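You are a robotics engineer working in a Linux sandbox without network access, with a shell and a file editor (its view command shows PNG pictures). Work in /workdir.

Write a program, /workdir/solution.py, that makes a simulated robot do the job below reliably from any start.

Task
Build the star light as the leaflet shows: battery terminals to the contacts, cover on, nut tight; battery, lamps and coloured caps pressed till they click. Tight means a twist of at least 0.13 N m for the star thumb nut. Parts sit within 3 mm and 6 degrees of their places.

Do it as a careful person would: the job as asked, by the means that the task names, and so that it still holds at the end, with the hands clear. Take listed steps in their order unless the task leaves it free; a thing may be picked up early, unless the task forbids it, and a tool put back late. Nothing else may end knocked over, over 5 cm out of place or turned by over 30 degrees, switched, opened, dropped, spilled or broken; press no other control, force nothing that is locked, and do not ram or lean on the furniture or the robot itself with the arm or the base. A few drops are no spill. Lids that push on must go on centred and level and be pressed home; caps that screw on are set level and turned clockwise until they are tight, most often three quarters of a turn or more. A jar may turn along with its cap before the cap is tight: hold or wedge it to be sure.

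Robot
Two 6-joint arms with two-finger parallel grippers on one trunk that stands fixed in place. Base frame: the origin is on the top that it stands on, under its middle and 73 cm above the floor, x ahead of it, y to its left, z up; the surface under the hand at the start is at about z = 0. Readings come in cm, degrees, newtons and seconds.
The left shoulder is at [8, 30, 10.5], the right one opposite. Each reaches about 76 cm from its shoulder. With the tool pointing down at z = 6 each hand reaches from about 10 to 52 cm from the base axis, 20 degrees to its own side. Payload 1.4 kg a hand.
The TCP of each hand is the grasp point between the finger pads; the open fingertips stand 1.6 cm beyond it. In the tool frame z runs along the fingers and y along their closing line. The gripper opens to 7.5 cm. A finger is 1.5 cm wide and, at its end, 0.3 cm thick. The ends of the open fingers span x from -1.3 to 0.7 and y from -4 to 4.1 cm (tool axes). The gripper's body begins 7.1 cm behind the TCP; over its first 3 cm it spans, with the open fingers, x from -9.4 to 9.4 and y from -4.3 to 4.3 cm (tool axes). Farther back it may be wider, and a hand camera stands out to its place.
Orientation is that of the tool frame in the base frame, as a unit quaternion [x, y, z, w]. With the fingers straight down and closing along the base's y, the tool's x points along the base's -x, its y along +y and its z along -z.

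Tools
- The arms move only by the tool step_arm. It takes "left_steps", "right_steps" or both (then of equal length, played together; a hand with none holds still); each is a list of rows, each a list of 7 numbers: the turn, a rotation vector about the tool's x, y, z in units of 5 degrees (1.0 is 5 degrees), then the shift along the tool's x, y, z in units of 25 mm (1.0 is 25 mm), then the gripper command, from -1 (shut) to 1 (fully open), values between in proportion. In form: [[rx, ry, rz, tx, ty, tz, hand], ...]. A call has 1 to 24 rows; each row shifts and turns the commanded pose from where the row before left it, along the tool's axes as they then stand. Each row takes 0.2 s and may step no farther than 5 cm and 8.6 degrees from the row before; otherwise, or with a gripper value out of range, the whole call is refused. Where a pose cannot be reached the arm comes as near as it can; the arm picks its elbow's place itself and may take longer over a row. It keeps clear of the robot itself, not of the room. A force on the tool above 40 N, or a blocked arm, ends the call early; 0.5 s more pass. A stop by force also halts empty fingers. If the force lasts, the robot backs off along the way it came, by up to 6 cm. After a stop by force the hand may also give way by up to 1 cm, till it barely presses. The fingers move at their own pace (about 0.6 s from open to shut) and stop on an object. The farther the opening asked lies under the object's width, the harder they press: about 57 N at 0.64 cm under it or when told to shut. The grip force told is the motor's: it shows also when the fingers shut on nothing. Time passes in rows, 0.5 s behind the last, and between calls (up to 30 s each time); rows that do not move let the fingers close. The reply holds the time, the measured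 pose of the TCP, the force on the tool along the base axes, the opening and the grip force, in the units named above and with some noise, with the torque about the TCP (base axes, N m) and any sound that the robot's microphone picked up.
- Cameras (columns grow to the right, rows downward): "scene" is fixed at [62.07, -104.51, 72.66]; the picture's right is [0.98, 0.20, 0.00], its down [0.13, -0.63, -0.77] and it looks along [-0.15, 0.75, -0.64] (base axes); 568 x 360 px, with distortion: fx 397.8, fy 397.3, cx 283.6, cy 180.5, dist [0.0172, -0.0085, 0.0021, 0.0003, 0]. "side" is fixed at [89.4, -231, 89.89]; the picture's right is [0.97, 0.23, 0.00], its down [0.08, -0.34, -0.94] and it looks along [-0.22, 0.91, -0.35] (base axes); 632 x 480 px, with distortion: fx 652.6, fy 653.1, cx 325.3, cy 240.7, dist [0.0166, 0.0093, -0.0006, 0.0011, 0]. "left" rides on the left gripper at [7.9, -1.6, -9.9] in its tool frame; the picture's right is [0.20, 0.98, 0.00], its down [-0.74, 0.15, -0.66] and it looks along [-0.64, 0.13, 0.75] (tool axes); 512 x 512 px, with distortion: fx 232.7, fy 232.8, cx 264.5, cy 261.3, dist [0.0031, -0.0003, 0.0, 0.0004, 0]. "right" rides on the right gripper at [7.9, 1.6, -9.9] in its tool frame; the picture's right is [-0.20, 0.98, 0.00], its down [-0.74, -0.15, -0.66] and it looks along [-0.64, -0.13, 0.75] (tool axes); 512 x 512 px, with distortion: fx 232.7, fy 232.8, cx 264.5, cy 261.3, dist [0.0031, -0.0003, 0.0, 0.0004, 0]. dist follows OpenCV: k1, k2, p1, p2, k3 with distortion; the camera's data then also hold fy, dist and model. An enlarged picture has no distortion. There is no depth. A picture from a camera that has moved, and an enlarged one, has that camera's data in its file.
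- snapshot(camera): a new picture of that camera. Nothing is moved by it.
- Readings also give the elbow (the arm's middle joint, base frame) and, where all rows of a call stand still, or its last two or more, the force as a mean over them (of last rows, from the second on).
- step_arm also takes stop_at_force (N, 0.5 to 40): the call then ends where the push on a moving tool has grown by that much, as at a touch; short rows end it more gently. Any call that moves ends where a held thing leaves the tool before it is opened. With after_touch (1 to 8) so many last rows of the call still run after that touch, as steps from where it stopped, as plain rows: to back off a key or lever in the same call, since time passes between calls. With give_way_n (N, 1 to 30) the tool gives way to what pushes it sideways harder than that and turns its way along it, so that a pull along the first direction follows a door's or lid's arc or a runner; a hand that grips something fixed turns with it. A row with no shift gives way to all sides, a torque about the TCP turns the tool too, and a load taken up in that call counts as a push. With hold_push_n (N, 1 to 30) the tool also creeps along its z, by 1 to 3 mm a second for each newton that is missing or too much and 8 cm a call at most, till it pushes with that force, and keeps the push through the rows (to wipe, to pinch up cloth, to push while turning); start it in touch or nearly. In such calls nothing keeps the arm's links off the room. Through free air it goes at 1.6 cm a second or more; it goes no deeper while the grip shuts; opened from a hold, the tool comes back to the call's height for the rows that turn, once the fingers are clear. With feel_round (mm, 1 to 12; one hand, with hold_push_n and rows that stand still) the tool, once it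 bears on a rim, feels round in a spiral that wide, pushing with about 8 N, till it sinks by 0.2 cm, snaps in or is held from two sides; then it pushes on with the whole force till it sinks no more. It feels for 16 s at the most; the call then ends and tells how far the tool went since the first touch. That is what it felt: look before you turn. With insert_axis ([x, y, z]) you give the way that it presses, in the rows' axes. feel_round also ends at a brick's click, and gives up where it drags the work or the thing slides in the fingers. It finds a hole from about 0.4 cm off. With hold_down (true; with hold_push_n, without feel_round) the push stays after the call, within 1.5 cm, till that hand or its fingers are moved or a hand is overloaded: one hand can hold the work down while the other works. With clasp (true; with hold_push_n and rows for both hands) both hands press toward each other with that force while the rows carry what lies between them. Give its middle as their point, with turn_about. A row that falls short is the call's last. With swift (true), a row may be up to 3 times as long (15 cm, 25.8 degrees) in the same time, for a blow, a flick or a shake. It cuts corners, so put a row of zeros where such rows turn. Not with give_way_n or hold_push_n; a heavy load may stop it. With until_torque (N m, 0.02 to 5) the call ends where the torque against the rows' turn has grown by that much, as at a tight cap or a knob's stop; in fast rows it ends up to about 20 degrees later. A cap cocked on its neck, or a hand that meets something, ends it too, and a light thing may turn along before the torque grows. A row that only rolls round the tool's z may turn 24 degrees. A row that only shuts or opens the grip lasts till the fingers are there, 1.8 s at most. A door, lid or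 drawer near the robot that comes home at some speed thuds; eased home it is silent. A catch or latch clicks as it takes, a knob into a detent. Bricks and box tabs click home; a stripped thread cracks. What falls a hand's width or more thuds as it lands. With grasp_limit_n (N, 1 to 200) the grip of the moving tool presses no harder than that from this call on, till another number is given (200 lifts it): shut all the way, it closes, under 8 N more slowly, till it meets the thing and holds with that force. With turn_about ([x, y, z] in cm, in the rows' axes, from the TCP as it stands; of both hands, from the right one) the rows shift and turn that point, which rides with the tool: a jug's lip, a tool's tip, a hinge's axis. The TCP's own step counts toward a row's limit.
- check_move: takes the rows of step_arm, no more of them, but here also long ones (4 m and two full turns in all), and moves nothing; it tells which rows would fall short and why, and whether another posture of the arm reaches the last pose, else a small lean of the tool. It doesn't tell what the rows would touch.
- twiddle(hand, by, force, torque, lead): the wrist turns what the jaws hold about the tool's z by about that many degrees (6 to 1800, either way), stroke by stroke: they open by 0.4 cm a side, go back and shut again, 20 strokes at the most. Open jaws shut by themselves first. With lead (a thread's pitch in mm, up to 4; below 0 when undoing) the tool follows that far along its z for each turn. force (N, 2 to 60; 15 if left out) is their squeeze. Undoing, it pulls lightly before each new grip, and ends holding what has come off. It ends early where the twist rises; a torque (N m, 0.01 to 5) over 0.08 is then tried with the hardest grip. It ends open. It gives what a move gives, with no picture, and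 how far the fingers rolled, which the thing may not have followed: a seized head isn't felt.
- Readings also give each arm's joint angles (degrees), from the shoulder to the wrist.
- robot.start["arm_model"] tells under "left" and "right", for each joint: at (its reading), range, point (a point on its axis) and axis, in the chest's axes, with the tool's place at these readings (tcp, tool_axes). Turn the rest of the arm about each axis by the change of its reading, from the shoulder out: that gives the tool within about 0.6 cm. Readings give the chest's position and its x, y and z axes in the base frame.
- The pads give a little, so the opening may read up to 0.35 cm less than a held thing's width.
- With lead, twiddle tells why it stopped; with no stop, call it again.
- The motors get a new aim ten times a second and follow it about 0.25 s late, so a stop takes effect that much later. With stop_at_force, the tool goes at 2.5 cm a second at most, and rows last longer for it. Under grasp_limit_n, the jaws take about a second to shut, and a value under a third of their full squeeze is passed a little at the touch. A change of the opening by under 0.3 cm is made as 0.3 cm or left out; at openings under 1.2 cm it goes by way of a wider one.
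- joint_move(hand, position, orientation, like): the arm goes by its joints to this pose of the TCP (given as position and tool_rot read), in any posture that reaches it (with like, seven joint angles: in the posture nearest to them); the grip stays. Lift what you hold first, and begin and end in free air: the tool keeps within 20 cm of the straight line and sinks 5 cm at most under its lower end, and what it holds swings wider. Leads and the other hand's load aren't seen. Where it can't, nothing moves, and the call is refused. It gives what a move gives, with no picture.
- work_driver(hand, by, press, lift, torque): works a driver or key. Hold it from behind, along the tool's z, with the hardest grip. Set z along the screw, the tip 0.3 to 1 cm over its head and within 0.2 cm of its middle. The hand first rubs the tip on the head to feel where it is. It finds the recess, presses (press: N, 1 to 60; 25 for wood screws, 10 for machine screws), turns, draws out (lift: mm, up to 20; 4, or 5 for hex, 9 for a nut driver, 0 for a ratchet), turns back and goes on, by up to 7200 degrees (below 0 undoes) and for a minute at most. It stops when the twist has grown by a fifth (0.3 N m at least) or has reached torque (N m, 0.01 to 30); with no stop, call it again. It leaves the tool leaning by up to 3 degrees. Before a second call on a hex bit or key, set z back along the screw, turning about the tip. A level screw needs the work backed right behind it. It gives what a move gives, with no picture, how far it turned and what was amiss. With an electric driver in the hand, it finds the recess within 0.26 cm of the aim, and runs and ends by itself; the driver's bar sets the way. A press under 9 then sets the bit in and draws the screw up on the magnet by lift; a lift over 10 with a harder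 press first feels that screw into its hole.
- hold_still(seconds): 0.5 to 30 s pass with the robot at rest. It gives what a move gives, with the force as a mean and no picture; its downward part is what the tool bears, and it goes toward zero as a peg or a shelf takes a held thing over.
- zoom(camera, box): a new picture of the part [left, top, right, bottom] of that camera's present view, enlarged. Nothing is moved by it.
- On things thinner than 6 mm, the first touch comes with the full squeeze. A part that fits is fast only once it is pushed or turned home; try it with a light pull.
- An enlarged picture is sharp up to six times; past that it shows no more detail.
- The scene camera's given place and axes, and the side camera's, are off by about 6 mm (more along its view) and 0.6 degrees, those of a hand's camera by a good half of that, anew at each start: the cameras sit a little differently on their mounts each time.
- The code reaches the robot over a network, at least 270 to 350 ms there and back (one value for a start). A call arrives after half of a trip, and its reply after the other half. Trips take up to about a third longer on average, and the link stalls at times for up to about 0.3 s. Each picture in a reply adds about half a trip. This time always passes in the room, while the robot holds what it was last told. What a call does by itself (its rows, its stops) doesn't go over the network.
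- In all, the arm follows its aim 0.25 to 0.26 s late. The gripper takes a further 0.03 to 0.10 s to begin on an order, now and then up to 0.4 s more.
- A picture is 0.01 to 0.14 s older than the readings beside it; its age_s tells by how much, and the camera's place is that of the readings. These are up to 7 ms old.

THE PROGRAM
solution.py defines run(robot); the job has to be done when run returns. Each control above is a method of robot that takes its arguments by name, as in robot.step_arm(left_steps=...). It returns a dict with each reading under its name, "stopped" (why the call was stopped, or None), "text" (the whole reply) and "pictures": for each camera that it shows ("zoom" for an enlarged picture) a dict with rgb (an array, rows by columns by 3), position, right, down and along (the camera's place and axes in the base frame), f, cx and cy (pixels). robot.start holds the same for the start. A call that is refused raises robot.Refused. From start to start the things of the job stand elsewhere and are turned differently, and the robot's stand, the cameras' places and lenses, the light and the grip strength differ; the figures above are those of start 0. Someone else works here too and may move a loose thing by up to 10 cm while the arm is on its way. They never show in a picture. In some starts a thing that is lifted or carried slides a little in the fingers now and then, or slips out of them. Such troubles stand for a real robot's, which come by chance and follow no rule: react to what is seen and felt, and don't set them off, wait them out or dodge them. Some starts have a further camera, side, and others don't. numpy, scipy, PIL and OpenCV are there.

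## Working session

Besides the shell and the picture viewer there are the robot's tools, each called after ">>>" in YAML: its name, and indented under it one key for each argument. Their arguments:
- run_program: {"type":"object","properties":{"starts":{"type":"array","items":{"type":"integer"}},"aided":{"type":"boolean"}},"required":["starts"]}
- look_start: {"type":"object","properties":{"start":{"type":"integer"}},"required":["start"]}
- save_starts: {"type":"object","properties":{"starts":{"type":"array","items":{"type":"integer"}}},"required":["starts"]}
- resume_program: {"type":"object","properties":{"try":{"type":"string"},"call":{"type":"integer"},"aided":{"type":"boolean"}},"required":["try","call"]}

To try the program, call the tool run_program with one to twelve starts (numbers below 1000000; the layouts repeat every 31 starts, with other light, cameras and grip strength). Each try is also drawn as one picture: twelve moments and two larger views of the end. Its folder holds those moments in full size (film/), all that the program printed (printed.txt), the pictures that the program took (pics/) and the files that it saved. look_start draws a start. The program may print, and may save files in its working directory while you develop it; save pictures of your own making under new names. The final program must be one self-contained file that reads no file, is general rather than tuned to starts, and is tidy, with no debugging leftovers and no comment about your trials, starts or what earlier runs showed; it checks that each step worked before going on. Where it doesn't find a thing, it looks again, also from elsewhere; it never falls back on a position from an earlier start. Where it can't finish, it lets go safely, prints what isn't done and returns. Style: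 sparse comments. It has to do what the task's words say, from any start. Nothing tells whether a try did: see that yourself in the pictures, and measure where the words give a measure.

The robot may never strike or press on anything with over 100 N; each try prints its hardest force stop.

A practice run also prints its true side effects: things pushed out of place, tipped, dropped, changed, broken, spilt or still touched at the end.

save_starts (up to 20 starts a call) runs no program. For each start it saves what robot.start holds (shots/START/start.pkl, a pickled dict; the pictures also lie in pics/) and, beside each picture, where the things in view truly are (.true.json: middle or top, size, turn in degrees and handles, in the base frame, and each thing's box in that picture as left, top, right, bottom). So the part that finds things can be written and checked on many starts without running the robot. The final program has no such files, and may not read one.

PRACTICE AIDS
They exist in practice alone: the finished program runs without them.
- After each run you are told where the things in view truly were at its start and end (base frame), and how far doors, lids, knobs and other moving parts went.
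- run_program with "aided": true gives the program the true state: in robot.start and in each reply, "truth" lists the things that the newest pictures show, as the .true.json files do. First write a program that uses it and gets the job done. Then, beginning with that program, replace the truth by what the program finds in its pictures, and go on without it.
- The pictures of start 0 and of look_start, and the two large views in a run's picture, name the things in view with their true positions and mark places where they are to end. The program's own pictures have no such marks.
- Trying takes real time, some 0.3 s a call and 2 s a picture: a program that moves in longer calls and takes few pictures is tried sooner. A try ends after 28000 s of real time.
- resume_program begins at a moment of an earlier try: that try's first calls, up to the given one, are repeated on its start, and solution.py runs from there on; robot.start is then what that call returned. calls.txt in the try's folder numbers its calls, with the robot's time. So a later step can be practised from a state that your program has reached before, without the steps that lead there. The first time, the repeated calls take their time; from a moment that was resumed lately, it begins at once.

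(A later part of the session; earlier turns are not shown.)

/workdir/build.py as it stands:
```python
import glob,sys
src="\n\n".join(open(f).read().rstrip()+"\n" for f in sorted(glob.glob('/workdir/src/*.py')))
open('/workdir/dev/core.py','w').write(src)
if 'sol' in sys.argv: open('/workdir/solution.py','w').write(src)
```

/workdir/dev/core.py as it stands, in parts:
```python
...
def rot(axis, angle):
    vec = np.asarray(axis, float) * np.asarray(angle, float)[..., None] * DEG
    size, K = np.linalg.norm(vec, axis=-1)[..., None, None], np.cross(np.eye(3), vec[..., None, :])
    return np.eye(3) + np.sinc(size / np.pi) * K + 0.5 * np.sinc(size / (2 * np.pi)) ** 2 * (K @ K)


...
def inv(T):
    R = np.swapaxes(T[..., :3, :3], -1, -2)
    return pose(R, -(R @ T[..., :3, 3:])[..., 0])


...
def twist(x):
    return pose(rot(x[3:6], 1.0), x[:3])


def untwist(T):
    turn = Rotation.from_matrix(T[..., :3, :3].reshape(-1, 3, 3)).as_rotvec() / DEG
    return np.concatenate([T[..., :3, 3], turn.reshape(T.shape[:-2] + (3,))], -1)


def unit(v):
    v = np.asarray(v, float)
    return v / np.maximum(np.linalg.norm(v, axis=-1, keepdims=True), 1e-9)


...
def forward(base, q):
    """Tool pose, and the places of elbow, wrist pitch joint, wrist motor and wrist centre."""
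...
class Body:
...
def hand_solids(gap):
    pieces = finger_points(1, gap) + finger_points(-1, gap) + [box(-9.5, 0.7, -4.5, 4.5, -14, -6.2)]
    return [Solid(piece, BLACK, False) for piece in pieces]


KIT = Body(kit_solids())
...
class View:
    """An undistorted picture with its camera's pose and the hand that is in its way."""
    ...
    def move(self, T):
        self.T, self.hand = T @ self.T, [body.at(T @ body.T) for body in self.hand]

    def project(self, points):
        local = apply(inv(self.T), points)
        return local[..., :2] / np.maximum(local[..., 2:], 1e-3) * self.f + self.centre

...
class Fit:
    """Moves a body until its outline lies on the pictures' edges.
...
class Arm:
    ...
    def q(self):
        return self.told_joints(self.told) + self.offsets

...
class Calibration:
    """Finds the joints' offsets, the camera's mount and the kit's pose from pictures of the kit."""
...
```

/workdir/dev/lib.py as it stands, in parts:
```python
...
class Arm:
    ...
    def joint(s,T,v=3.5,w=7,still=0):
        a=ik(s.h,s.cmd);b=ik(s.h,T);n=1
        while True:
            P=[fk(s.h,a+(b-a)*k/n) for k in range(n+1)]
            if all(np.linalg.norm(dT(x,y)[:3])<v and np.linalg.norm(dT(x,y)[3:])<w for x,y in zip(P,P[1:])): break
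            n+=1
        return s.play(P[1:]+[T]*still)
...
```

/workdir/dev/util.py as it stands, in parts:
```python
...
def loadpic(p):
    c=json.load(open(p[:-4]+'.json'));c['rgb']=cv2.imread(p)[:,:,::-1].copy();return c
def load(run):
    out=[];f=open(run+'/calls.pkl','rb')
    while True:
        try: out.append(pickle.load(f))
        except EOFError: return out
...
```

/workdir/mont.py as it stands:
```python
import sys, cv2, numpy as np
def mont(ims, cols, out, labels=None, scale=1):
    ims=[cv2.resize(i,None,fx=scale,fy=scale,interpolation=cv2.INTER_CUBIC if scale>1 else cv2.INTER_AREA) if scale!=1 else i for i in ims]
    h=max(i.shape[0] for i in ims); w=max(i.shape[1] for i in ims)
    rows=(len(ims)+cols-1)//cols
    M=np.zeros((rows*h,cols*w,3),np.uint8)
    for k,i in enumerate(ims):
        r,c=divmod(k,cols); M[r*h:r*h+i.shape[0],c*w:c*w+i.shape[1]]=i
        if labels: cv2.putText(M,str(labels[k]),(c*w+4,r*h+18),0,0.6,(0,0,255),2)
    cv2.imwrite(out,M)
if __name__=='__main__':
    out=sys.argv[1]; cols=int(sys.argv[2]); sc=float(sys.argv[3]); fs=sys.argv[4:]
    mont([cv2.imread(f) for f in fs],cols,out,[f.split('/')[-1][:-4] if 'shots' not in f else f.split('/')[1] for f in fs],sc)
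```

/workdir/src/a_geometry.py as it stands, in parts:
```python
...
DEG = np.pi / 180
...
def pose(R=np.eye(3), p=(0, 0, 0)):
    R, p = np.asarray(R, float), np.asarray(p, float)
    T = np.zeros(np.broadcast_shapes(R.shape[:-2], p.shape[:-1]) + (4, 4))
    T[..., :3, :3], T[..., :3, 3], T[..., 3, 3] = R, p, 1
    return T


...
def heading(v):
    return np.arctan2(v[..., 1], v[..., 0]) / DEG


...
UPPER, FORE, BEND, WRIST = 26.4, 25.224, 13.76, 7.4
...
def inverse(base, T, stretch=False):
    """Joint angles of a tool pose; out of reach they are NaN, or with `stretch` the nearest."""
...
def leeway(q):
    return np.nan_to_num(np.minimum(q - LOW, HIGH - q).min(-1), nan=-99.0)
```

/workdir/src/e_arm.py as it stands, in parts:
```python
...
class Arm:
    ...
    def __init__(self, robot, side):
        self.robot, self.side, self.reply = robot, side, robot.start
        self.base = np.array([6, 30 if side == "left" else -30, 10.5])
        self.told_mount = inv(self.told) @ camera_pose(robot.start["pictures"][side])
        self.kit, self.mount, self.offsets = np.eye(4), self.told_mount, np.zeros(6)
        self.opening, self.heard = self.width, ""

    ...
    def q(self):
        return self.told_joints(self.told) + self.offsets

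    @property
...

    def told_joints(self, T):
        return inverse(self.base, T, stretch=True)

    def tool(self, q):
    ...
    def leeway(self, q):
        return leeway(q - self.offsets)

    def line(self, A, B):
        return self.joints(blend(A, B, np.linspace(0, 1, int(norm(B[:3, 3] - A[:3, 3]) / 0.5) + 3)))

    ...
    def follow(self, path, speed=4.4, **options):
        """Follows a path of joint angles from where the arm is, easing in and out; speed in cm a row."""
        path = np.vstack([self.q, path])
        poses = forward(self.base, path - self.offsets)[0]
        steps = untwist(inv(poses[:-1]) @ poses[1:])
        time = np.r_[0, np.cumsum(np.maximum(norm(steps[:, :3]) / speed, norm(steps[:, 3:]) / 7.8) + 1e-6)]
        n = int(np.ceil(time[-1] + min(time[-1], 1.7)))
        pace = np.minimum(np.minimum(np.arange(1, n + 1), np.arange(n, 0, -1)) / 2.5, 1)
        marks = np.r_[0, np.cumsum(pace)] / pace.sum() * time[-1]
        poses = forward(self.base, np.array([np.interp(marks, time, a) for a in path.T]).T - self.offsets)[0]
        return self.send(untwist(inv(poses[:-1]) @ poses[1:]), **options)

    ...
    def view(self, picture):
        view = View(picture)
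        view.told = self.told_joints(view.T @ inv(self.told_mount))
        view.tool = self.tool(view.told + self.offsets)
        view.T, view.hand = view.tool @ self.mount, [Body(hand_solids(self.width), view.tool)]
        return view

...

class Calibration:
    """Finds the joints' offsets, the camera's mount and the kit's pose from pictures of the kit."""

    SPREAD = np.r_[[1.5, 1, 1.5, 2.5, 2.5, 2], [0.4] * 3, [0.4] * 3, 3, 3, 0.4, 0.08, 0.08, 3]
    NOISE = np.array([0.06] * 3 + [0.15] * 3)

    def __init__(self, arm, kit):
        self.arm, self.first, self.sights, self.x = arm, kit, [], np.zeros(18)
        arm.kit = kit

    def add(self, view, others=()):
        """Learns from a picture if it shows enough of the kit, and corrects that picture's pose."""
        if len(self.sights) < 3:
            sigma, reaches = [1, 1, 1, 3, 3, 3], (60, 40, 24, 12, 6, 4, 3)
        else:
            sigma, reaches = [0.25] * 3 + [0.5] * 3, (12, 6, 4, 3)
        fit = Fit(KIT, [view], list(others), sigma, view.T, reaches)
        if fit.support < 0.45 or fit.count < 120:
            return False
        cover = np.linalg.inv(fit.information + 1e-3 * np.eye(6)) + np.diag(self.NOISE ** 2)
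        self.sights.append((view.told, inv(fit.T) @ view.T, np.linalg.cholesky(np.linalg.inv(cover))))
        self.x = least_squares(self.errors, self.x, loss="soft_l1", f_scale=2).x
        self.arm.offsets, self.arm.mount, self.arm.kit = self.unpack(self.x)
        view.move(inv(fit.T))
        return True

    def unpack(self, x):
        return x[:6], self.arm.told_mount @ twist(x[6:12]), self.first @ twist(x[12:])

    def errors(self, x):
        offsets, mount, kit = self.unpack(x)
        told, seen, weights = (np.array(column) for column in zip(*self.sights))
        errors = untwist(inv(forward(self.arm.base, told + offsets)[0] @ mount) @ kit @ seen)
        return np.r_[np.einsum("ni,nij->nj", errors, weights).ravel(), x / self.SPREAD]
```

```bash
cd /workdir; cut -c1-130 runs/009_start45/log.txt; head -17 runs/009_start8/log.txt | cut -c1-130; cd dev; export OMP_NUM_THREADS=1; cat > t13.py <<'E'
from util import *
B=np.array([6,-30,10.5])
def grav(q):
    T,L=forward(B,q);e,p,m,c=np.moveaxis(L,-2,0);A=rot(Z,q[:,0]);s=B+2*A[...,0];n=A[...,1];x5=unit(c-m)
    ms=[(1.5,(s+e)/2),(1.0,(e+p)/2),(.5,(p+c)/2-2*x5),(.4,c+T[:,:3,2]),(.7,c+T[:,:3,2]*8+T[:,:3,0]*1.)]
    ax=[(s,n,0),(e,n,1),(p,n,2),(c,x5,3),(c,T[:,:3,2],4)]
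    return np.array([0*q[:,0]]+[sum((np.cross(cc-pp,[0,0,-mm*.0981])*a).sum(1) for mm,cc in ms[k:]) for pp,a,k in ax]).T
for run in ('009_start3','009_start8','009_start45'):
    sights,first,tm=pickle.load(open(f'/workdir/runs/{run}/sights.pkl','rb'))
    told,seen,W=(np.array(c) for c in zip(*sights));G=grav(told);print(run,len(told),'G range',G.min(0),G.max(0))
    dirs=np.sign(np.diff(told,axis=0,prepend=told[:1]))
    def res(x,use,full=False):
        ob=seen.copy();ob[:,:3,3]*=1+use[2]*x[30]/100
        e=untwist(inv(forward(B,told+x[:6]+use[0]*x[18:24]*G+use[1]*x[24:30]*dirs+use[3]*x[31:37]*(told-told.mean(0))/100)[0]@tm@twist(x[6:12]))@first@twist(x[12:18])@ob)
        if full: return e
        return np.r_[np.einsum('ni,nij->nj',e,W).ravel(),x[:18]/Calibration.SPREAD,x[18:24]/.5,x[24:30]/.3,x[30]/2,x[31:]/1]
    for use in ((0,0,0,0),(1,0,0,0),(1,1,0,0),(1,1,1,0),(1,1,1,1)):
        s=least_squares(res,np.zeros(37),args=(use,),loss='soft_l1',f_scale=2);x=s.x
        print(use,'rms',res(x,use,True).std(0),round(s.cost),'off',x[:6],'mt',x[6:12],'kit',untwist(first@twist(x[12:18])),'\n      k',x[18:24],'dir',x[24:30],'sc',x[30:])
E
python3 t13.py
```

```text
arrive [-0.34  0.53 -0.62  0.25 -2.17  0.01] [ 22.3  28.7  68.9  77.5  88.5 -34.2] [-4.4 -2.9 -2.9]
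hold 0.5 [-0.23  0.48 -0.65  0.38 -1.96 -0.51] [ 22.3  28.7  68.9  77.6  88.7 -34.8] [-3.7 -1.1 -2.7]
hold 0.5 [-0.23  0.48 -0.65  0.38 -1.96 -0.51] [ 22.3  28.7  68.9  77.6  88.7 -34.8] [-5.  -2.2 -1.6]
hold 1 [-0.24  0.47 -0.65  0.38 -1.96 -0.51] [ 22.3  28.7  68.8  77.6  88.7 -34.8] [-3.2 -1.4 -1.8]
hold 2 [-0.25  0.47 -0.65  0.38 -1.96 -0.51] [ 22.3  28.7  68.8  77.6  88.7 -34.8] [-3.  -1.4 -0.2]
ax0 0.1 [ 0.05  0.03  0.05 -0.06  0.1  -0.1 ] [ 22.3  28.7  69.   77.6  88.7 -34.8] [2.2 0.8 2.6]
ax0 0.2 [ 0.25  0.09  0.23 -0.4   0.44 -0.09] [ 22.2  28.7  69.5  77.6  88.7 -34.9] [5.4 1.6 1.4]
ax0 0.3 [ 0.35  0.12  0.25 -0.51  0.63 -0.09] [ 22.2  28.6  69.8  77.6  88.7 -35. ] [6.6 2.6 1.8]
ax0 0.4 [ 0.47  0.15  0.2  -0.52  0.63 -0.09] [ 22.1  28.3  70.1  77.6  88.7 -35.1] [5.9 3.2 1.9]
ax0 0.5 [ 0.54  0.16  0.24 -0.52  0.63 -0.09] [ 22.1  28.2  70.3  77.6  88.7 -35.1] [6.2 3.6 2.4]
ax0 0.4 [ 0.54  0.16  0.23 -0.52  0.63 -0.09] [ 22.1  28.2  70.3  77.6  88.7 -35.1] [5.5 2.5 2.4]
ax0 0.3 [ 0.49  0.16  0.22 -0.52  0.63 -0.09] [ 22.1  28.2  70.2  77.6  88.7 -35.1] [-1.1 -1.6 -1.7]
ax0 0.2 [ 0.31  0.1   0.1  -0.19  0.29 -0.25] [ 22.2  28.3  69.7  77.6  88.7 -35.1] [-5.9 -2.6 -2.8]
ax0 0.1 [ 0.15  0.03  0.03 -0.07  0.09 -0.26] [ 22.3  28.5  69.3  77.6  88.7 -35.1] [-6.4 -2.4 -2.3]
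ax0 0.0 [ 0.02 -0.05 -0.03 -0.02 -0.   -0.36] [ 22.3  28.7  68.8  77.7  88.7 -35.1] [-5.3 -2.5 -1.5]
ax0 -0.1 [-0.03 -0.04  0.01 -0.01 -0.   -0.36] [ 22.4  28.8  68.7  77.7  88.7 -35.1] [-5.8 -2.9 -2.2]
ax0 -0.2 [-0.15 -0.01 -0.03  0.03  0.16 -0.52] [ 22.5  29.   68.3  77.9  88.7 -35.1] [-4.5 -2.6 -2.3]
ax1 0.1 [ 0.03  0.04  0.09 -0.16  0.04  0.01] [ 22.5  29.1  68.4  77.9  88.7 -35.1] [2.1 0.4 0.7]
ax1 0.2 [-0.05  0.11  0.08 -0.15  0.05 -0.1 ] [ 22.7  29.1  68.4  77.9  88.7 -35. ] [ 0.7 -0.9  0.6]
ax1 0.3 [-0.04  0.28  0.16 -0.27  0.25 -0.25] [ 22.9  29.1  68.7  77.9  88.7 -35. ] [4.1 0.9 1.4]
ax1 0.4 [-0.04  0.3   0.16 -0.26  0.25 -0.25] [ 22.9  29.   68.7  77.9  88.7 -35. ] [4.1 0.5 1.4]
ax1 0.5 [-0.04  0.39  0.16 -0.26  0.25 -0.35] [ 23.   29.   68.7  77.9  88.7 -34.9] [5.  1.7 1. ]
ax1 0.4 [ 0.    0.42  0.23 -0.38  0.45 -0.35] [ 23.   29.   68.9  77.9  88.7 -34.9] [6.6 2.4 1.4]
ax1 0.3 [ 0.01  0.3   0.16 -0.36  0.19 -0.09] [ 22.9  29.   68.7  77.9  88.7 -34.9] [ 1.1  1.1 -2. ]
ax1 0.2 [ 0.01  0.21  0.12 -0.2   0.15  0.01] [ 22.8  29.   68.6  77.9  88.7 -35. ] [-0.7 -1.3 -1.2]
ax1 0.1 [-0.06  0.15  0.09 -0.15  0.05  0.  ] [ 22.8  29.1  68.4  77.9  88.7 -35. ] [-5.9 -1.8 -1.4]
ax1 0.0 [-0.1   0.06  0.04  0.01  0.01 -0.  ] [ 22.7  29.2  68.1  77.9  88.7 -35. ] [-6.4 -1.3 -3.1]
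ax1 -0.1 [-0.04 -0.05  0.1   0.    0.    0.16] [ 22.5  29.3  68.   78.   88.7 -35. ] [-6.1 -2.  -2.6]
ax1 -0.2 [-0.09 -0.15  0.04  0.    0.    0.16] [ 22.4  29.5  67.7  78.1  88.7 -35. ] [-5.9 -1.8 -3.1]
ax2 0.1 [ 0.02 -0.   -0.    0.   -0.    0.1 ] [ 22.4  29.5  67.7  78.1  88.7 -35. ] [-1.  -0.5  1.1]
ax2 0.2 [ 0.12  0.04  0.09 -0.21  0.14  0.11] [ 22.4  29.5  67.9  78.1  88.7 -35. ] [0.5 1.4 1.8]
ax2 0.3 [ 0.12  0.1   0.16 -0.27  0.24  0.11] [ 22.4  29.5  68.   78.1  88.7 -35. ] [ 0.  -0.4  2.7]
ax2 0.4 [ 0.11  0.06  0.3  -0.27  0.24  0.11] [ 22.4  29.6  68.3  77.8  88.7 -35. ] [0.2 0.  2.3]
ax2 0.5 [ 0.14  0.11  0.44 -0.33  0.34  0.11] [ 22.4  29.5  68.7  77.5  88.8 -35. ] [1.9 0.4 2.3]
ax2 0.4 [ 0.12  0.11  0.44 -0.33  0.34  0.01] [ 22.5  29.5  68.7  77.5  88.8 -35. ] [-0.4 -0.3 -0.2]
ax2 0.3 [ 0.15  0.06  0.42 -0.23  0.39  0.1 ] [ 22.4  29.5  68.7  77.5  88.8 -35. ] [-3.1 -1.3 -1.7]
ax2 0.2 [ 0.02  0.01  0.29 -0.15  0.04  0.11] [ 22.4  29.5  68.3  77.6  88.8 -35. ] [-4.9 -1.9 -2.1]
ax2 0.1 [ 0.05 -0.02  0.19 -0.16  0.04  0.11] [ 22.4  29.5  68.   77.8  88.8 -35. ] [-4.7 -1.3 -2.3]
ax2 0.0 [ 0.04 -0.01  0.04  0.   -0.    0.1 ] [ 22.4  29.6  67.7  78.1  88.8 -35. ] [-4.9 -1.  -3.4]
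ax2 -0.1 [ 0.04 -0.05 -0.12  0.   -0.    0.1 ] [ 22.3  29.5  67.4  78.4  88.8 -35. ] [-5.4 -2.1 -1.8]
ax2 -0.2 [ 0.03  0.02 -0.14 -0.16  0.04  0.01] [ 22.4  29.5  67.3  78.5  88.8 -35. ] [-2.6 -1.8 -1.5]
z -2.0 [ 0.01 -0.03 -2.03  0.44 -0.54  0.09] [ 22.3  29.7  62.4  82.7  88.8 -35.1] [-5.2 -2.2 -2.6]
z -1.0 [ 0.25  0.17 -1.11 -0.29  0.49  0.1 ] [ 22.4  29.8  64.4  81.8  88.8 -35.1] [3.4 1.8 2.1]
z -0.5 [ 0.21  0.09 -0.5  -0.34  0.59  0.1 ] [ 22.3  29.8  65.8  80.4  88.8 -35.1] [3.6 2.  2.1]
z 0.0 [ 0.17  0.06 -0.05 -0.29  0.49  0.1 ] [ 22.3  29.8  66.8  79.3  88.8 -35. ] [4.  2.2 1.4]
z 0.5 [ 0.21  0.08  0.61 -0.4   0.69  0.1 ] [ 22.3  29.8  68.3  78.   88.8 -35. ] [5.  2.9 1.5]
z 1.0 [ 0.16  0.    1.04 -0.34  0.59  0.1 ] [ 22.3  29.8  69.3  76.9  88.8 -35. ] [5.8 2.8 2.7]
z 0.5 [-0.   -0.05  0.75 -0.01  0.26  0.1 ] [ 22.4  29.8  68.6  77.2  88.8 -35. ] [-0.4  0.1 -2.8]
z 0.0 [ 0.03 -0.01  0.23 -0.01  0.26  0.1 ] [ 22.4  29.8  67.5  78.4  88.8 -35. ] [-0.9 -1.6 -2.2]
z -1.0 [ 0.01  0.03 -0.89  0.16 -0.04 -0.01] [ 22.4  29.7  64.9  80.7  88.8 -35.1] [-3.3 -0.7 -1.8]
z 1.0 [ 0.27  0.14  1.02 -0.51  0.89  0.11] [ 22.4  29.8  69.4  77.3  88.8 -35. ] [5.  1.8 1.5]
arrive [-0.58  0.04 -0.43 -0.1  -2.33 -1.76] [ 21.9  31.3  65.9  79.3  88.4 -36.7] [-5.  -1.  -1.8]
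hold 0.5 [-0.54  0.04 -0.44  0.01 -2.27 -1.25] [ 21.9  31.3  65.9  79.3  88.6 -36.2] [-0.6  0.4  0.4]
hold 0.5 [-0.54  0.04 -0.43  0.05 -2.11 -1.25] [ 21.9  31.3  65.9  79.3  88.6 -36.2] [-0.9  0.2  0.1]
hold 1 [-0.53  0.05 -0.43  0.05 -2.11 -1.25] [ 21.9  31.3  65.9  79.3  88.6 -36.2] [-0.8 -0.8  0.9]
hold 2 [-0.53  0.05 -0.42  0.05 -2.11 -1.25] [ 21.9  31.3  66.   79.3  88.6 -36.2] [-0.3 -0.2  0.1]
ax0 0.1 [ 0.11  0.01  0.04 -0.15  0.04  0.26] [ 21.8  31.2  66.1  79.3  88.6 -36.2] [3.1 1.8 1.7]
ax0 0.2 [ 0.28  0.05  0.17 -0.33  0.34  0.27] [ 21.7  31.2  66.6  79.3  88.6 -36.2] [5.4 1.9 2. ]
ax0 0.3 [ 0.33  0.13  0.23 -0.44  0.54  0.17] [ 21.7  31.1  66.9  79.3  88.6 -36.2] [5.8 2.1 2.4]
ax0 0.4 [ 0.41  0.12  0.22 -0.54  0.48  0.33] [ 21.7  31.   67.   79.3  88.6 -36.2] [6.4 3.3 2.1]
ax0 0.5 [ 0.65  0.19  0.15 -0.5   0.63  0.43] [ 21.5  30.6  67.6  79.3  88.6 -36.2] [5.9 1.9 2.4]
ax0 0.4 [ 0.58  0.21  0.18 -0.5   0.63  0.32] [ 21.6  30.6  67.5  79.3  88.6 -36.2] [-0.1 -0.9 -1.8]
ax0 0.3 [ 0.54  0.24  0.18 -0.5   0.64  0.32] [ 21.7  30.6  67.5  79.3  88.6 -36.2] [-0.4  0.1  0. ]
ax0 0.2 [ 0.52  0.25  0.15 -0.5   0.63  0.17] [ 21.7  30.6  67.5  79.3  88.6 -36.2] [-0.8  0.2 -2.2]
ax0 0.1 [ 0.25  0.11 -0.08 -0.16  0.04  0.16] [ 21.8  30.8  66.7  79.3  88.6 -36.2] [-6.5 -2.3 -2.6]
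ax0 0.0 [ 0.04  0.04 -0.09  0.    0.    0.16] [ 21.9  31.   66.1  79.3  88.6 -36.2] [-6.3 -2.7 -1.5]
ax0 -0.1 [-0.03  0.12 -0.06  0.01  0.01  0.16] [ 22.1  31.1  66.1  79.3  88.6 -36. ] [-4.3 -2.1 -1.2]
ax0 -0.2 [-0.06  0.11 -0.01  0.01  0.01  0.16] [ 22.1  31.2  66.1  79.3  88.6 -36. ] [-6.2 -2.8 -2.4]
009_start3 28 G range [ 0.   -1.11  4.65 -0.35 -0.54 -0.06] [ 0.   10.38  6.47  1.42  0.5   0.05]
(0, 0, 0, 0) rms [0.08 0.07 0.07 0.14 0.18 0.24] 56 off [0.13 0.16 0.32 1.45 2.02 0.02] mt [ 0.32 -0.03 -0.69 -0.24 -0.09 -0.18] kit [ 41.83 -18.63   0.04   0.02   0.39 -45.29] 
      k [0. 0. 0. 0. 0. 0.] dir [0. 0. 0. 0. 0. 0.] sc [0. 0. 0. 0. 0. 0. 0.]
(1, 0, 0, 0) rms [0.07 0.07 0.07 0.13 0.13 0.23] 47 off [ 0.13 -0.04 -0.16  1.24  2.02 -0.  ] mt [ 0.32 -0.07 -0.64 -0.22 -0.09 -0.17] kit [ 41.83 -18.63  -0.09  -0.03   0.43 -45.27] 
      k [ 0.    0.04  0.11  0.26  0.1  -0.34] dir [0. 0. 0. 0. 0. 0.] sc [0. 0. 0. 0. 0. 0. 0.]
(1, 1, 0, 0) rms [0.08 0.07 0.07 0.13 0.13 0.2 ] 42 off [ 0.14 -0.   -0.23  1.47  2.03 -0.02] mt [ 0.32 -0.08 -0.64 -0.24 -0.08 -0.17] kit [ 41.84 -18.63   0.    -0.03   0.4  -45.25] 
      k [ 0.    0.03  0.09  0.16 -0.06 -0.48] dir [-0.01  0.01 -0.02 -0.09 -0.05 -0.09] sc [0. 0. 0. 0. 0. 0. 0.]
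(1, 1, 1, 0) rms [0.08 0.07 0.07 0.13 0.13 0.2 ] 42 off [ 0.14  0.   -0.24  1.47  2.03 -0.02] mt [ 0.32 -0.08 -0.65 -0.24 -0.08 -0.17] kit [ 41.84 -18.63   0.    -0.03   0.4  -45.25] 
      k [-0.    0.03  0.09  0.16 -0.06 -0.48] dir [-0.01  0.01 -0.02 -0.08 -0.05 -0.09] sc [0.02 0.   0.   0.   0.   0.   0.  ]
(1, 1, 1, 1) rms [0.08 0.07 0.06 0.14 0.13 0.18] 37 off [ 0.15 -0.27 -0.01  1.78  2.05  0.01] mt [ 0.32 -0.06 -0.65 -0.18 -0.08 -0.17] kit [ 41.85 -18.62   0.19   0.07   0.31 -45.26] 
      k [-0.    0.04  0.01  0.07  0.15 -0.01] dir [-0.01  0.01 -0.01 -0.05 -0.05 -0.12] sc [ 0.1   0.18 -0.17 -0.03 -0.5   0.36  0.14]
009_start8 28 G range [-0.   -1.35  4.48 -0.45 -0.54 -0.06] [-0.   10.38  6.51  1.42  0.5   0.06]
(0, 0, 0, 0) rms [0.07 0.07 0.09 0.12 0.14 0.21] 60 off [-0.14  0.34 -0.03  1.59 -0.22 -1.1 ] mt [ 0.29  0.26 -0.52 -0.07  0.05 -0.1 ] kit [ 41.86 -18.35   0.1    0.11   0.4  -45.01] 
      k [0. 0. 0. 0. 0. 0.] dir [0. 0. 0. 0. 0. 0.] sc [0. 0. 0. 0. 0. 0. 0.]
(1, 0, 0, 0) rms [0.07 0.07 0.08 0.11 0.11 0.19] 52 off [-0.15  0.23 -0.11  1.31 -0.24 -1.09] mt [ 0.29  0.21 -0.45 -0.03  0.04 -0.1 ] kit [ 41.87 -18.34  -0.07   0.09   0.48 -45.02] 
      k [-0.    0.02  0.04  0.31  0.21 -0.59] dir [0. 0. 0. 0. 0. 0.] sc [0. 0. 0. 0. 0. 0. 0.]
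(1, 1, 0, 0) rms [0.07 0.07 0.09 0.1  0.11 0.18] 48 off [-0.15  0.24 -0.18  1.39 -0.22 -1.1 ] mt [ 0.29  0.22 -0.49 -0.06  0.05 -0.09] kit [ 41.86 -18.35  -0.03   0.08   0.49 -45.03] 
      k [-0.    0.03  0.03  0.29  0.04 -0.52] dir [-0.08 -0.06 -0.01 -0.01 -0.08 -0.03] sc [0. 0. 0. 0. 0. 0. 0.]
(1, 1, 1, 0) rms [0.07 0.07 0.08 0.1  0.11 0.18] 48 off [-0.15  0.3  -0.31  1.46 -0.22 -1.09] mt [ 0.29  0.23 -0.52 -0.06  0.06 -0.09] kit [ 41.89 -18.33  -0.01   0.09   0.49 -45.03] 
      k [ 0.    0.03  0.03  0.27  0.02 -0.52] dir [-0.08 -0.05  0.   -0.01 -0.08 -0.03] sc [0.2 0.  0.  0.  0.  0.  0. ]
(1, 1, 1, 1) rms [0.07 0.07 0.08 0.11 0.11 0.15] 43 off [-0.14  0.02  0.14  1.47 -0.23 -1.1 ] mt [ 0.28  0.25 -0.49  0.03  0.04 -0.1 ] kit [ 41.83 -18.36   0.05   0.11   0.44 -45.02] 
      k [-0.    0.03 -0.01  0.3  -0.01 -0.06] dir [-0.09 -0.05  0.   -0.01 -0.07 -0.05] sc [ 0.09  0.3   0.07 -0.16 -0.26 -0.    0.11]
009_start45 28 G range [-0.   -1.58  4.5  -0.26 -0.54 -0.06] [-0.   10.06  6.53  1.44  0.5   0.06]
(0, 0, 0, 0) rms [0.07 0.07 0.08 0.16 0.17 0.17] 62 off [-0.06  0.13  0.58  2.64  0.08 -1.43] mt [ 0.12  0.32 -1.01  0.29  0.06 -0.06] kit [ 41.18 -18.5    0.24   0.05   0.54 -45.13] 
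      k [0. 0. 0. 0. 0. 0.] dir [0. 0. 0. 0. 0. 0.] sc [0. 0. 0. 0. 0. 0. 0.]
(1, 0, 0, 0) rms [0.07 0.06 0.07 0.13 0.14 0.16] 51 off [-0.13 -0.08  0.26  2.39  0.08 -1.41] mt [ 0.12  0.28 -0.95  0.33  0.06 -0.06] kit [ 41.16 -18.53   0.03   0.01   0.66 -45.2 ] 
      k [ 0.    0.04  0.09  0.29  0.38 -0.1 ] dir [0. 0. 0. 0. 0. 0.] sc [0. 0. 0. 0. 0. 0. 0.]
(1, 1, 0, 0) rms [0.07 0.04 0.07 0.13 0.11 0.15] 43 off [-0.14  0.03  0.13  2.41  0.1  -1.4 ] mt [ 0.12  0.25 -0.91  0.3   0.08 -0.04] kit [ 41.2  -18.53  -0.01  -0.     0.66 -45.21] 
      k [-0.    0.04  0.1   0.26  0.4  -0.24] dir [-0.1   0.03  0.04 -0.01  0.01 -0.04] sc [0. 0. 0. 0. 0. 0. 0.]
(1, 1, 1, 0) rms [0.07 0.04 0.07 0.13 0.11 0.15] 42 off [-0.14  0.05  0.07  2.44  0.1  -1.4 ] mt [ 0.12  0.25 -0.93  0.3   0.08 -0.04] kit [ 41.22 -18.52   0.    -0.     0.66 -45.21] 
      k [-0.    0.04  0.1   0.26  0.4  -0.24] dir [-0.1   0.03  0.04 -0.01  0.01 -0.04] sc [0.11 0.   0.   0.   0.   0.   0.  ]
(1, 1, 1, 1) rms [0.07 0.04 0.06 0.14 0.11 0.13] 40 off [-0.13 -0.02  0.38  2.32  0.1  -1.41] mt [ 0.12  0.25 -0.9   0.35  0.07 -0.05] kit [ 41.18 -18.53  -0.03   0.     0.64 -45.2 ] 
      k [ 0.    0.01  0.08  0.34  0.23 -0.08] dir [-0.1   0.03  0.04 -0.01  0.   -0.02] sc [ 0.05  0.25  0.38 -0.07 -0.04 -0.13 -0.  ]
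```

```bash
cd /workdir
python3 - <<'E'
p='/workdir/src/e_arm.py';s=open(p).read()
s=s.replace('''        self.kit, self.mount, self.offsets = np.eye(4), self.told_mount, np.zeros(6)''','''        self.kit, self.mount, self.flex = np.eye(4), self.told_mount, np.zeros((2, 6))''')
s=s.replace('''        return self.told_joints(self.told) + self.offsets
''','''        return self.true_joints(self.told)
''')
s=s.replace('''    def told_joints(self, T):
        return inverse(self.base, T, stretch=True)
''','''    def true_joints(self, told):
        return bent(inverse(self.base, told, stretch=True), self.flex)

    def motor_joints(self, q):
        guess = 2 * q - bent(q, self.flex)
        return guess + q - bent(guess, self.flex)
''')
s=s.replace("return leeway(q - self.offsets)","return leeway(2 * q - bent(q, self.flex))")
s=s.replace('''        path = np.vstack([self.q, path])
        poses = forward(self.base, path - self.offsets)[0]''','''        path = self.motor_joints(np.vstack([self.q, path]))
        poses = forward(self.base, path)[0]''')
s=s.replace("for a in path.T]).T - self.offsets)[0]","for a in path.T]).T)[0]")
s=s.replace('''        view.told = self.told_joints(view.T @ inv(self.told_mount))
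        view.tool = self.tool(view.told + self.offsets)
        view.T, view.hand = view.tool @ self.mount, [Body(hand_solids(self.width), view.tool)]''','''        view.told = view.T @ inv(self.told_mount)
        tool = self.tool(self.true_joints(view.told))
        view.T, view.hand = tool @ self.mount, [Body(hand_solids(self.width), tool)]''')
i=s.index('class Calibration')
s=s[:i]+'''class Calibration:
    """Finds the joints' offsets and sag, the camera's mount and the kit's pose from pictures of the kit."""

    SAG = np.array([0, 0.008, 0.012, 0.035, 0.03, 0])
    SPREAD = np.r_[1.5, 1, 1.5, 2.5, 2.5, 2, SAG / 2 + 1e-4, [0.5] * 3, [0.4] * 3, 3, 3, 0.2, 0.05, 0.05, 3]
    NOISE = np.array([0.06] * 3 + [0.13] * 3)

    def __init__(self, arm, kit):
        self.arm, self.sights, self.x = arm, [], np.zeros(24)
        self.first = arm.kit = pose(rot(Z, heading(kit[:3, 0])), (*kit[:2, 3], 0))

    def add(self, view, others=()):
        """Learns from a picture if it shows enough of the kit, and corrects that picture's pose."""
        if len(self.sights) < 3:
            sigma, reaches = [1, 1, 1, 3, 3, 3], (60, 40, 24, 12, 6, 4, 3)
        else:
            sigma, reaches = [0.25] * 3 + [0.5] * 3, (12, 6, 4, 3)
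        fit = Fit(KIT, [view], list(others), sigma, view.T, reaches)
        if fit.support < 0.45 or fit.count < 120:
            return False
        cover = np.linalg.inv(fit.information + 1e-3 * np.eye(6)) + np.diag(self.NOISE ** 2)
        told = inverse(self.arm.base, view.told, stretch=True)
        self.sights.append((told, inv(fit.T) @ view.T, np.linalg.cholesky(np.linalg.inv(cover))))
        self.x = least_squares(self.errors, self.x, loss="soft_l1", f_scale=2).x
        self.arm.flex, self.arm.mount, self.arm.kit = self.unpack(self.x)
        view.move(inv(fit.T))
        return True

    def unpack(self, x):
        x = x * self.SPREAD
        return (x[:6], self.SAG + x[6:12]), self.arm.told_mount @ twist(x[12:18]), self.first @ twist(x[18:])

    def errors(self, x):
        flex, mount, kit = self.unpack(x)
        told, seen, weights = (np.array(column) for column in zip(*self.sights))
        errors = untwist(inv(forward(self.arm.base, bent(told, flex))[0] @ mount) @ kit @ seen)
        return np.r_[np.einsum("ni,nij->nj", errors, weights).ravel(), x]
'''
open(p,'w').write(s)
p='/workdir/src/a_geometry.py';s=open(p).read()
s+='''

def bent(q, flex):
    """True joint angles from the motors': an offset each, and a sag with the hand's lever about the joint."""
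    upper, fore, pitch, side = (a * DEG for a in (q[..., 1], q[..., 1] + q[..., 2] - BEND, q[..., 1:4].sum(-1),
                                                  q[..., 4] - 90))
    hand = (WRIST + 4 * np.cos(side)) * np.sin(pitch)
    elbow = FORE * np.sin(fore) + hand
    levers = 0 * hand, UPPER * np.sin(upper) + elbow - 35, elbow - 28, hand, 4 * np.sin(side) * np.cos(pitch), 0 * hand
    return q + flex[0] + flex[1] * np.stack(levers, -1)
'''
open(p,'w').write(s)
E
python3 build.py; cd dev; export OMP_NUM_THREADS=1; cat > t14.py <<'E'
from util import *
class A: base=np.array([6,-30,10.5])
for run in ('009_start3','009_start8','009_start45'):
    sights,first,tm=pickle.load(open(f'/workdir/runs/{run}/sights.pkl','rb'))
    a=A();a.told_mount=tm;c=Calibration(a,first)
    for n in (6,10,28):
        c.sights=sights[:n];t=time.time();x=least_squares(c.errors,c.x,loss='soft_l1',f_scale=2).x;t=time.time()-t
        flex,mount,kit=c.unpack(x);told,seen,W=(np.array(v) for v in zip(*sights))
        e=untwist(inv(forward(a.base,bent(told,flex))[0])@kit@seen@inv(mount))
        print(run,n,round(t,2),'rms tool',np.sqrt((e**2).mean(0)),'off',flex[0],'sag',flex[1]*100,'mt',untwist(inv(tm)@mount),'kit',untwist(kit))
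E
python3 t14.py
```

```text
009_start3 6 0.14 rms tool [0.08 0.07 0.1  0.32 0.25 0.25] off [ 0.26  0.17  0.35  1.09  2.1  -0.26] sag [-0.    0.79  1.24  3.28  2.45  0.  ] mt [ 0.34 -0.09 -0.61 -0.21 -0.08 -0.15] kit [ 42.   -18.47   0.01  -0.01   0.02 -44.86]
009_start3 10 0.13 rms tool [0.09 0.07 0.08 0.3  0.23 0.25] off [ 0.27  0.06  0.44  1.14  2.11 -0.28] sag [-0.    0.98  1.23  2.92  2.07 -0.  ] mt [ 0.36 -0.09 -0.63 -0.19 -0.15 -0.22] kit [ 41.92 -18.5    0.03  -0.02   0.04 -44.88]
009_start3 28 0.17 rms tool [0.07 0.06 0.06 0.23 0.16 0.18] off [ 0.25  0.2   0.4   1.25  2.03 -0.07] sag [0.   1.03 1.16 3.46 1.79 0.  ] mt [ 0.34 -0.09 -0.63 -0.21 -0.11 -0.16] kit [ 41.85 -18.55  -0.06  -0.     0.32 -45.13]
009_start8 6 0.15 rms tool [0.1  0.11 0.12 0.25 0.22 0.27] off [-0.16  0.14  0.37  1.03 -0.12 -1.5 ] sag [0.   0.83 1.11 2.98 2.78 0.  ] mt [ 0.35  0.21 -0.46  0.01 -0.02 -0.16] kit [ 42.   -18.35  -0.03   0.     0.01 -44.61]
009_start8 10 0.16 rms tool [0.09 0.1  0.1  0.23 0.16 0.25] off [-0.12  0.1   0.27  1.21 -0.12 -1.34] sag [-0.    0.89  0.97  3.05  2.44  0.  ] mt [ 0.39  0.2  -0.48  0.03 -0.03 -0.17] kit [ 41.94 -18.35   0.06   0.02   0.07 -44.79]
009_start8 28 0.17 rms tool [0.06 0.07 0.09 0.18 0.11 0.17] off [-0.17  0.4   0.06  1.36 -0.22 -1.15] sag [0.   0.8  0.91 3.39 2.73 0.  ] mt [ 0.3   0.2  -0.45 -0.04  0.03 -0.09] kit [ 41.9  -18.35  -0.04   0.1    0.39 -45.02]
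009_start45 6 0.21 rms tool [0.08 0.14 0.11 0.32 0.29 0.25] off [-0.31 -0.08  0.85  2.06  0.22 -1.99] sag [ 0.    0.79  1.28  3.96  2.55 -0.  ] mt [ 0.21  0.21 -0.89  0.3  -0.04 -0.18] kit [ 41.46 -18.63   0.12   0.02   0.03 -44.82]
009_start45 10 0.16 rms tool [0.09 0.11 0.07 0.27 0.21 0.24] off [-0.28 -0.25  0.91  2.27  0.17 -1.79] sag [-0.    1.06  1.04  3.32  2.35 -0.  ] mt [ 0.22  0.23 -0.91  0.36 -0.03 -0.16] kit [ 41.33 -18.62   0.18   0.02   0.09 -45.  ]
009_start45 28 0.26 rms tool [0.06 0.06 0.08 0.2  0.15 0.16] off [-0.32  0.13  0.71  2.4   0.09 -1.44] sag [-0.    1.08  1.01  3.17  2.68 -0.  ] mt [ 0.13  0.27 -0.95  0.33  0.06 -0.05] kit [ 41.27 -18.63   0.14   0.13   0.46 -45.38]
```

```bash
cd /workdir && sed -i 's/3, 3, 0.2, 0.05, 0.05, 3\]/3, 3, 0.5, 0.5, 0.5, 3]/' src/e_arm.py && python3 build.py; cd dev; export OMP_NUM_THREADS=1; python3 t14.py | cut -c1-260
```

```text
009_start3 6 0.15 rms tool [0.08 0.07 0.09 0.22 0.16 0.19] off [ 0.28  0.45  0.16  1.33  2.12 -0.18] sag [0.   0.82 1.18 3.37 2.86 0.  ] mt [ 0.33 -0.08 -0.63 -0.24 -0.09 -0.15] kit [ 41.9  -18.5   -0.06  -0.23   0.33 -44.92]
009_start3 10 0.16 rms tool [0.07 0.06 0.08 0.19 0.13 0.17] off [ 0.28  0.46  0.36  1.24  2.06 -0.18] sag [-0.    1.02  1.15  3.11  3.11 -0.  ] mt [ 0.35 -0.08 -0.64 -0.25 -0.15 -0.21] kit [ 41.8  -18.5   -0.17  -0.28   0.48 -44.93]
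009_start3 28 0.16 rms tool [0.06 0.05 0.06 0.17 0.11 0.14] off [ 0.31  0.47  0.43  1.25  2.   -0.03] sag [-0.    1.12  1.14  4.03  4.54 -0.  ] mt [ 0.33 -0.09 -0.62 -0.24 -0.1  -0.15] kit [ 41.74 -18.53  -0.26  -0.24   0.66 -45.07]
009_start8 6 0.12 rms tool [0.08 0.08 0.12 0.18 0.16 0.21] off [-0.15  0.37  0.27  1.14 -0.21 -1.33] sag [0.   0.83 1.13 3.06 2.96 0.  ] mt [ 0.33  0.2  -0.47 -0.01 -0.01 -0.14] kit [ 41.93 -18.3   -0.12   0.02   0.33 -44.72]
009_start8 10 0.19 rms tool [0.07 0.07 0.09 0.16 0.12 0.19] off [-0.1   0.36  0.08  1.33 -0.21 -1.11] sag [-0.    0.83  1.02  3.85  3.28 -0.  ] mt [ 0.33  0.18 -0.45  0.    0.01 -0.11] kit [ 41.89 -18.28  -0.05   0.09   0.46 -44.91]
009_start8 28 0.23 rms tool [0.06 0.06 0.09 0.13 0.09 0.13] off [-0.09  0.63  0.08  1.36 -0.25 -1.09] sag [-0.    0.88  0.96  3.79  4.88 -0.  ] mt [ 0.28  0.2  -0.44 -0.06  0.04 -0.07] kit [ 41.81 -18.3   -0.2   -0.04   0.7  -44.97]
009_start45 6 0.19 rms tool [0.07 0.08 0.1  0.24 0.21 0.2 ] off [-0.27  0.02  0.8   2.2   0.02 -1.59] sag [ 0.    0.8   1.2   3.83  2.93 -0.  ] mt [ 0.14  0.24 -0.91  0.28 -0.01 -0.12] kit [ 41.33 -18.51   0.1    0.26   0.44 -45.08]
009_start45 10 0.17 rms tool [0.08 0.07 0.08 0.19 0.14 0.17] off [-0.26  0.05  0.72  2.49 -0.02 -1.49] sag [-0.    1.19  1.04  3.18  3.44 -0.  ] mt [ 0.15  0.24 -0.94  0.26 -0.03 -0.14] kit [ 41.18 -18.53   0.11   0.11   0.64 -45.15]
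009_start45 28 0.21 rms tool [0.06 0.05 0.08 0.16 0.12 0.12] off [-0.21  0.34  0.68  2.46  0.05 -1.36] sag [-0.    1.11  0.97  3.47  4.84 -0.  ] mt [ 0.11  0.27 -0.94  0.29  0.07 -0.04] kit [ 41.18 -18.56   0.02   0.03   0.77 -45.32]
```

```bash
cd /workdir && sed -i 's/3, 3, 0.5, 0.5, 0.5, 3\]/3, 3, 0.5, 0.6, 0.6, 3]/; s/SAG = np.array(\[0, 0.008, 0.012, 0.035, 0.03, 0\])/SAG = np.array([0, 0.01, 0.011, 0.036, 0.04, 0])/' src/e_arm.py && python3 build.py; cd dev; export OMP_NUM_THREADS=1; cat > t15.py <<'E'
from util import *
class A: base=np.array([6,-30,10.5])
ims=[]
for run in ('009_start3','009_start8','009_start45'):
    sights,first,tm=pickle.load(open(f'/workdir/runs/{run}/sights.pkl','rb'))
    a=A();a.told_mount=tm;c=Calibration(a,first);c.sights=sights;x=least_squares(c.errors,c.x,loss='soft_l1',f_scale=2).x
    flex,mount,kit=c.unpack(x)
    fs=sorted(glob.glob(f'/workdir/runs/{run}/pics/*right.png'));vs=[View(loadpic(f)) for f in fs]
    v=vs[0];v.T=mount;im=np.mean([w.rgb for w in vs],0).astype(np.uint8)[:,:,::-1];S=8
    im=cv2.resize(im,None,fx=S,fy=S,interpolation=cv2.INTER_CUBIC)
    for so in hand_solids(7.5)[0:4:2]:
        P=(v.project(so.points)+.5)*S-.5
        for i,j in so.ends: cv2.line(im,tuple(np.rint(P[i]*16).astype(int)),tuple(np.rint(P[j]*16).astype(int)),(0,0,255),1,cv2.LINE_AA,4)
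    ims+=[im[215*S:275*S,165*S:225*S],im[195*S:255*S,295*S:355*S]]
mont(ims[0::2]+ims[1::2],3,'/workdir/view/a.png')
E
python3 t15.py
```

```text
(no output)
```

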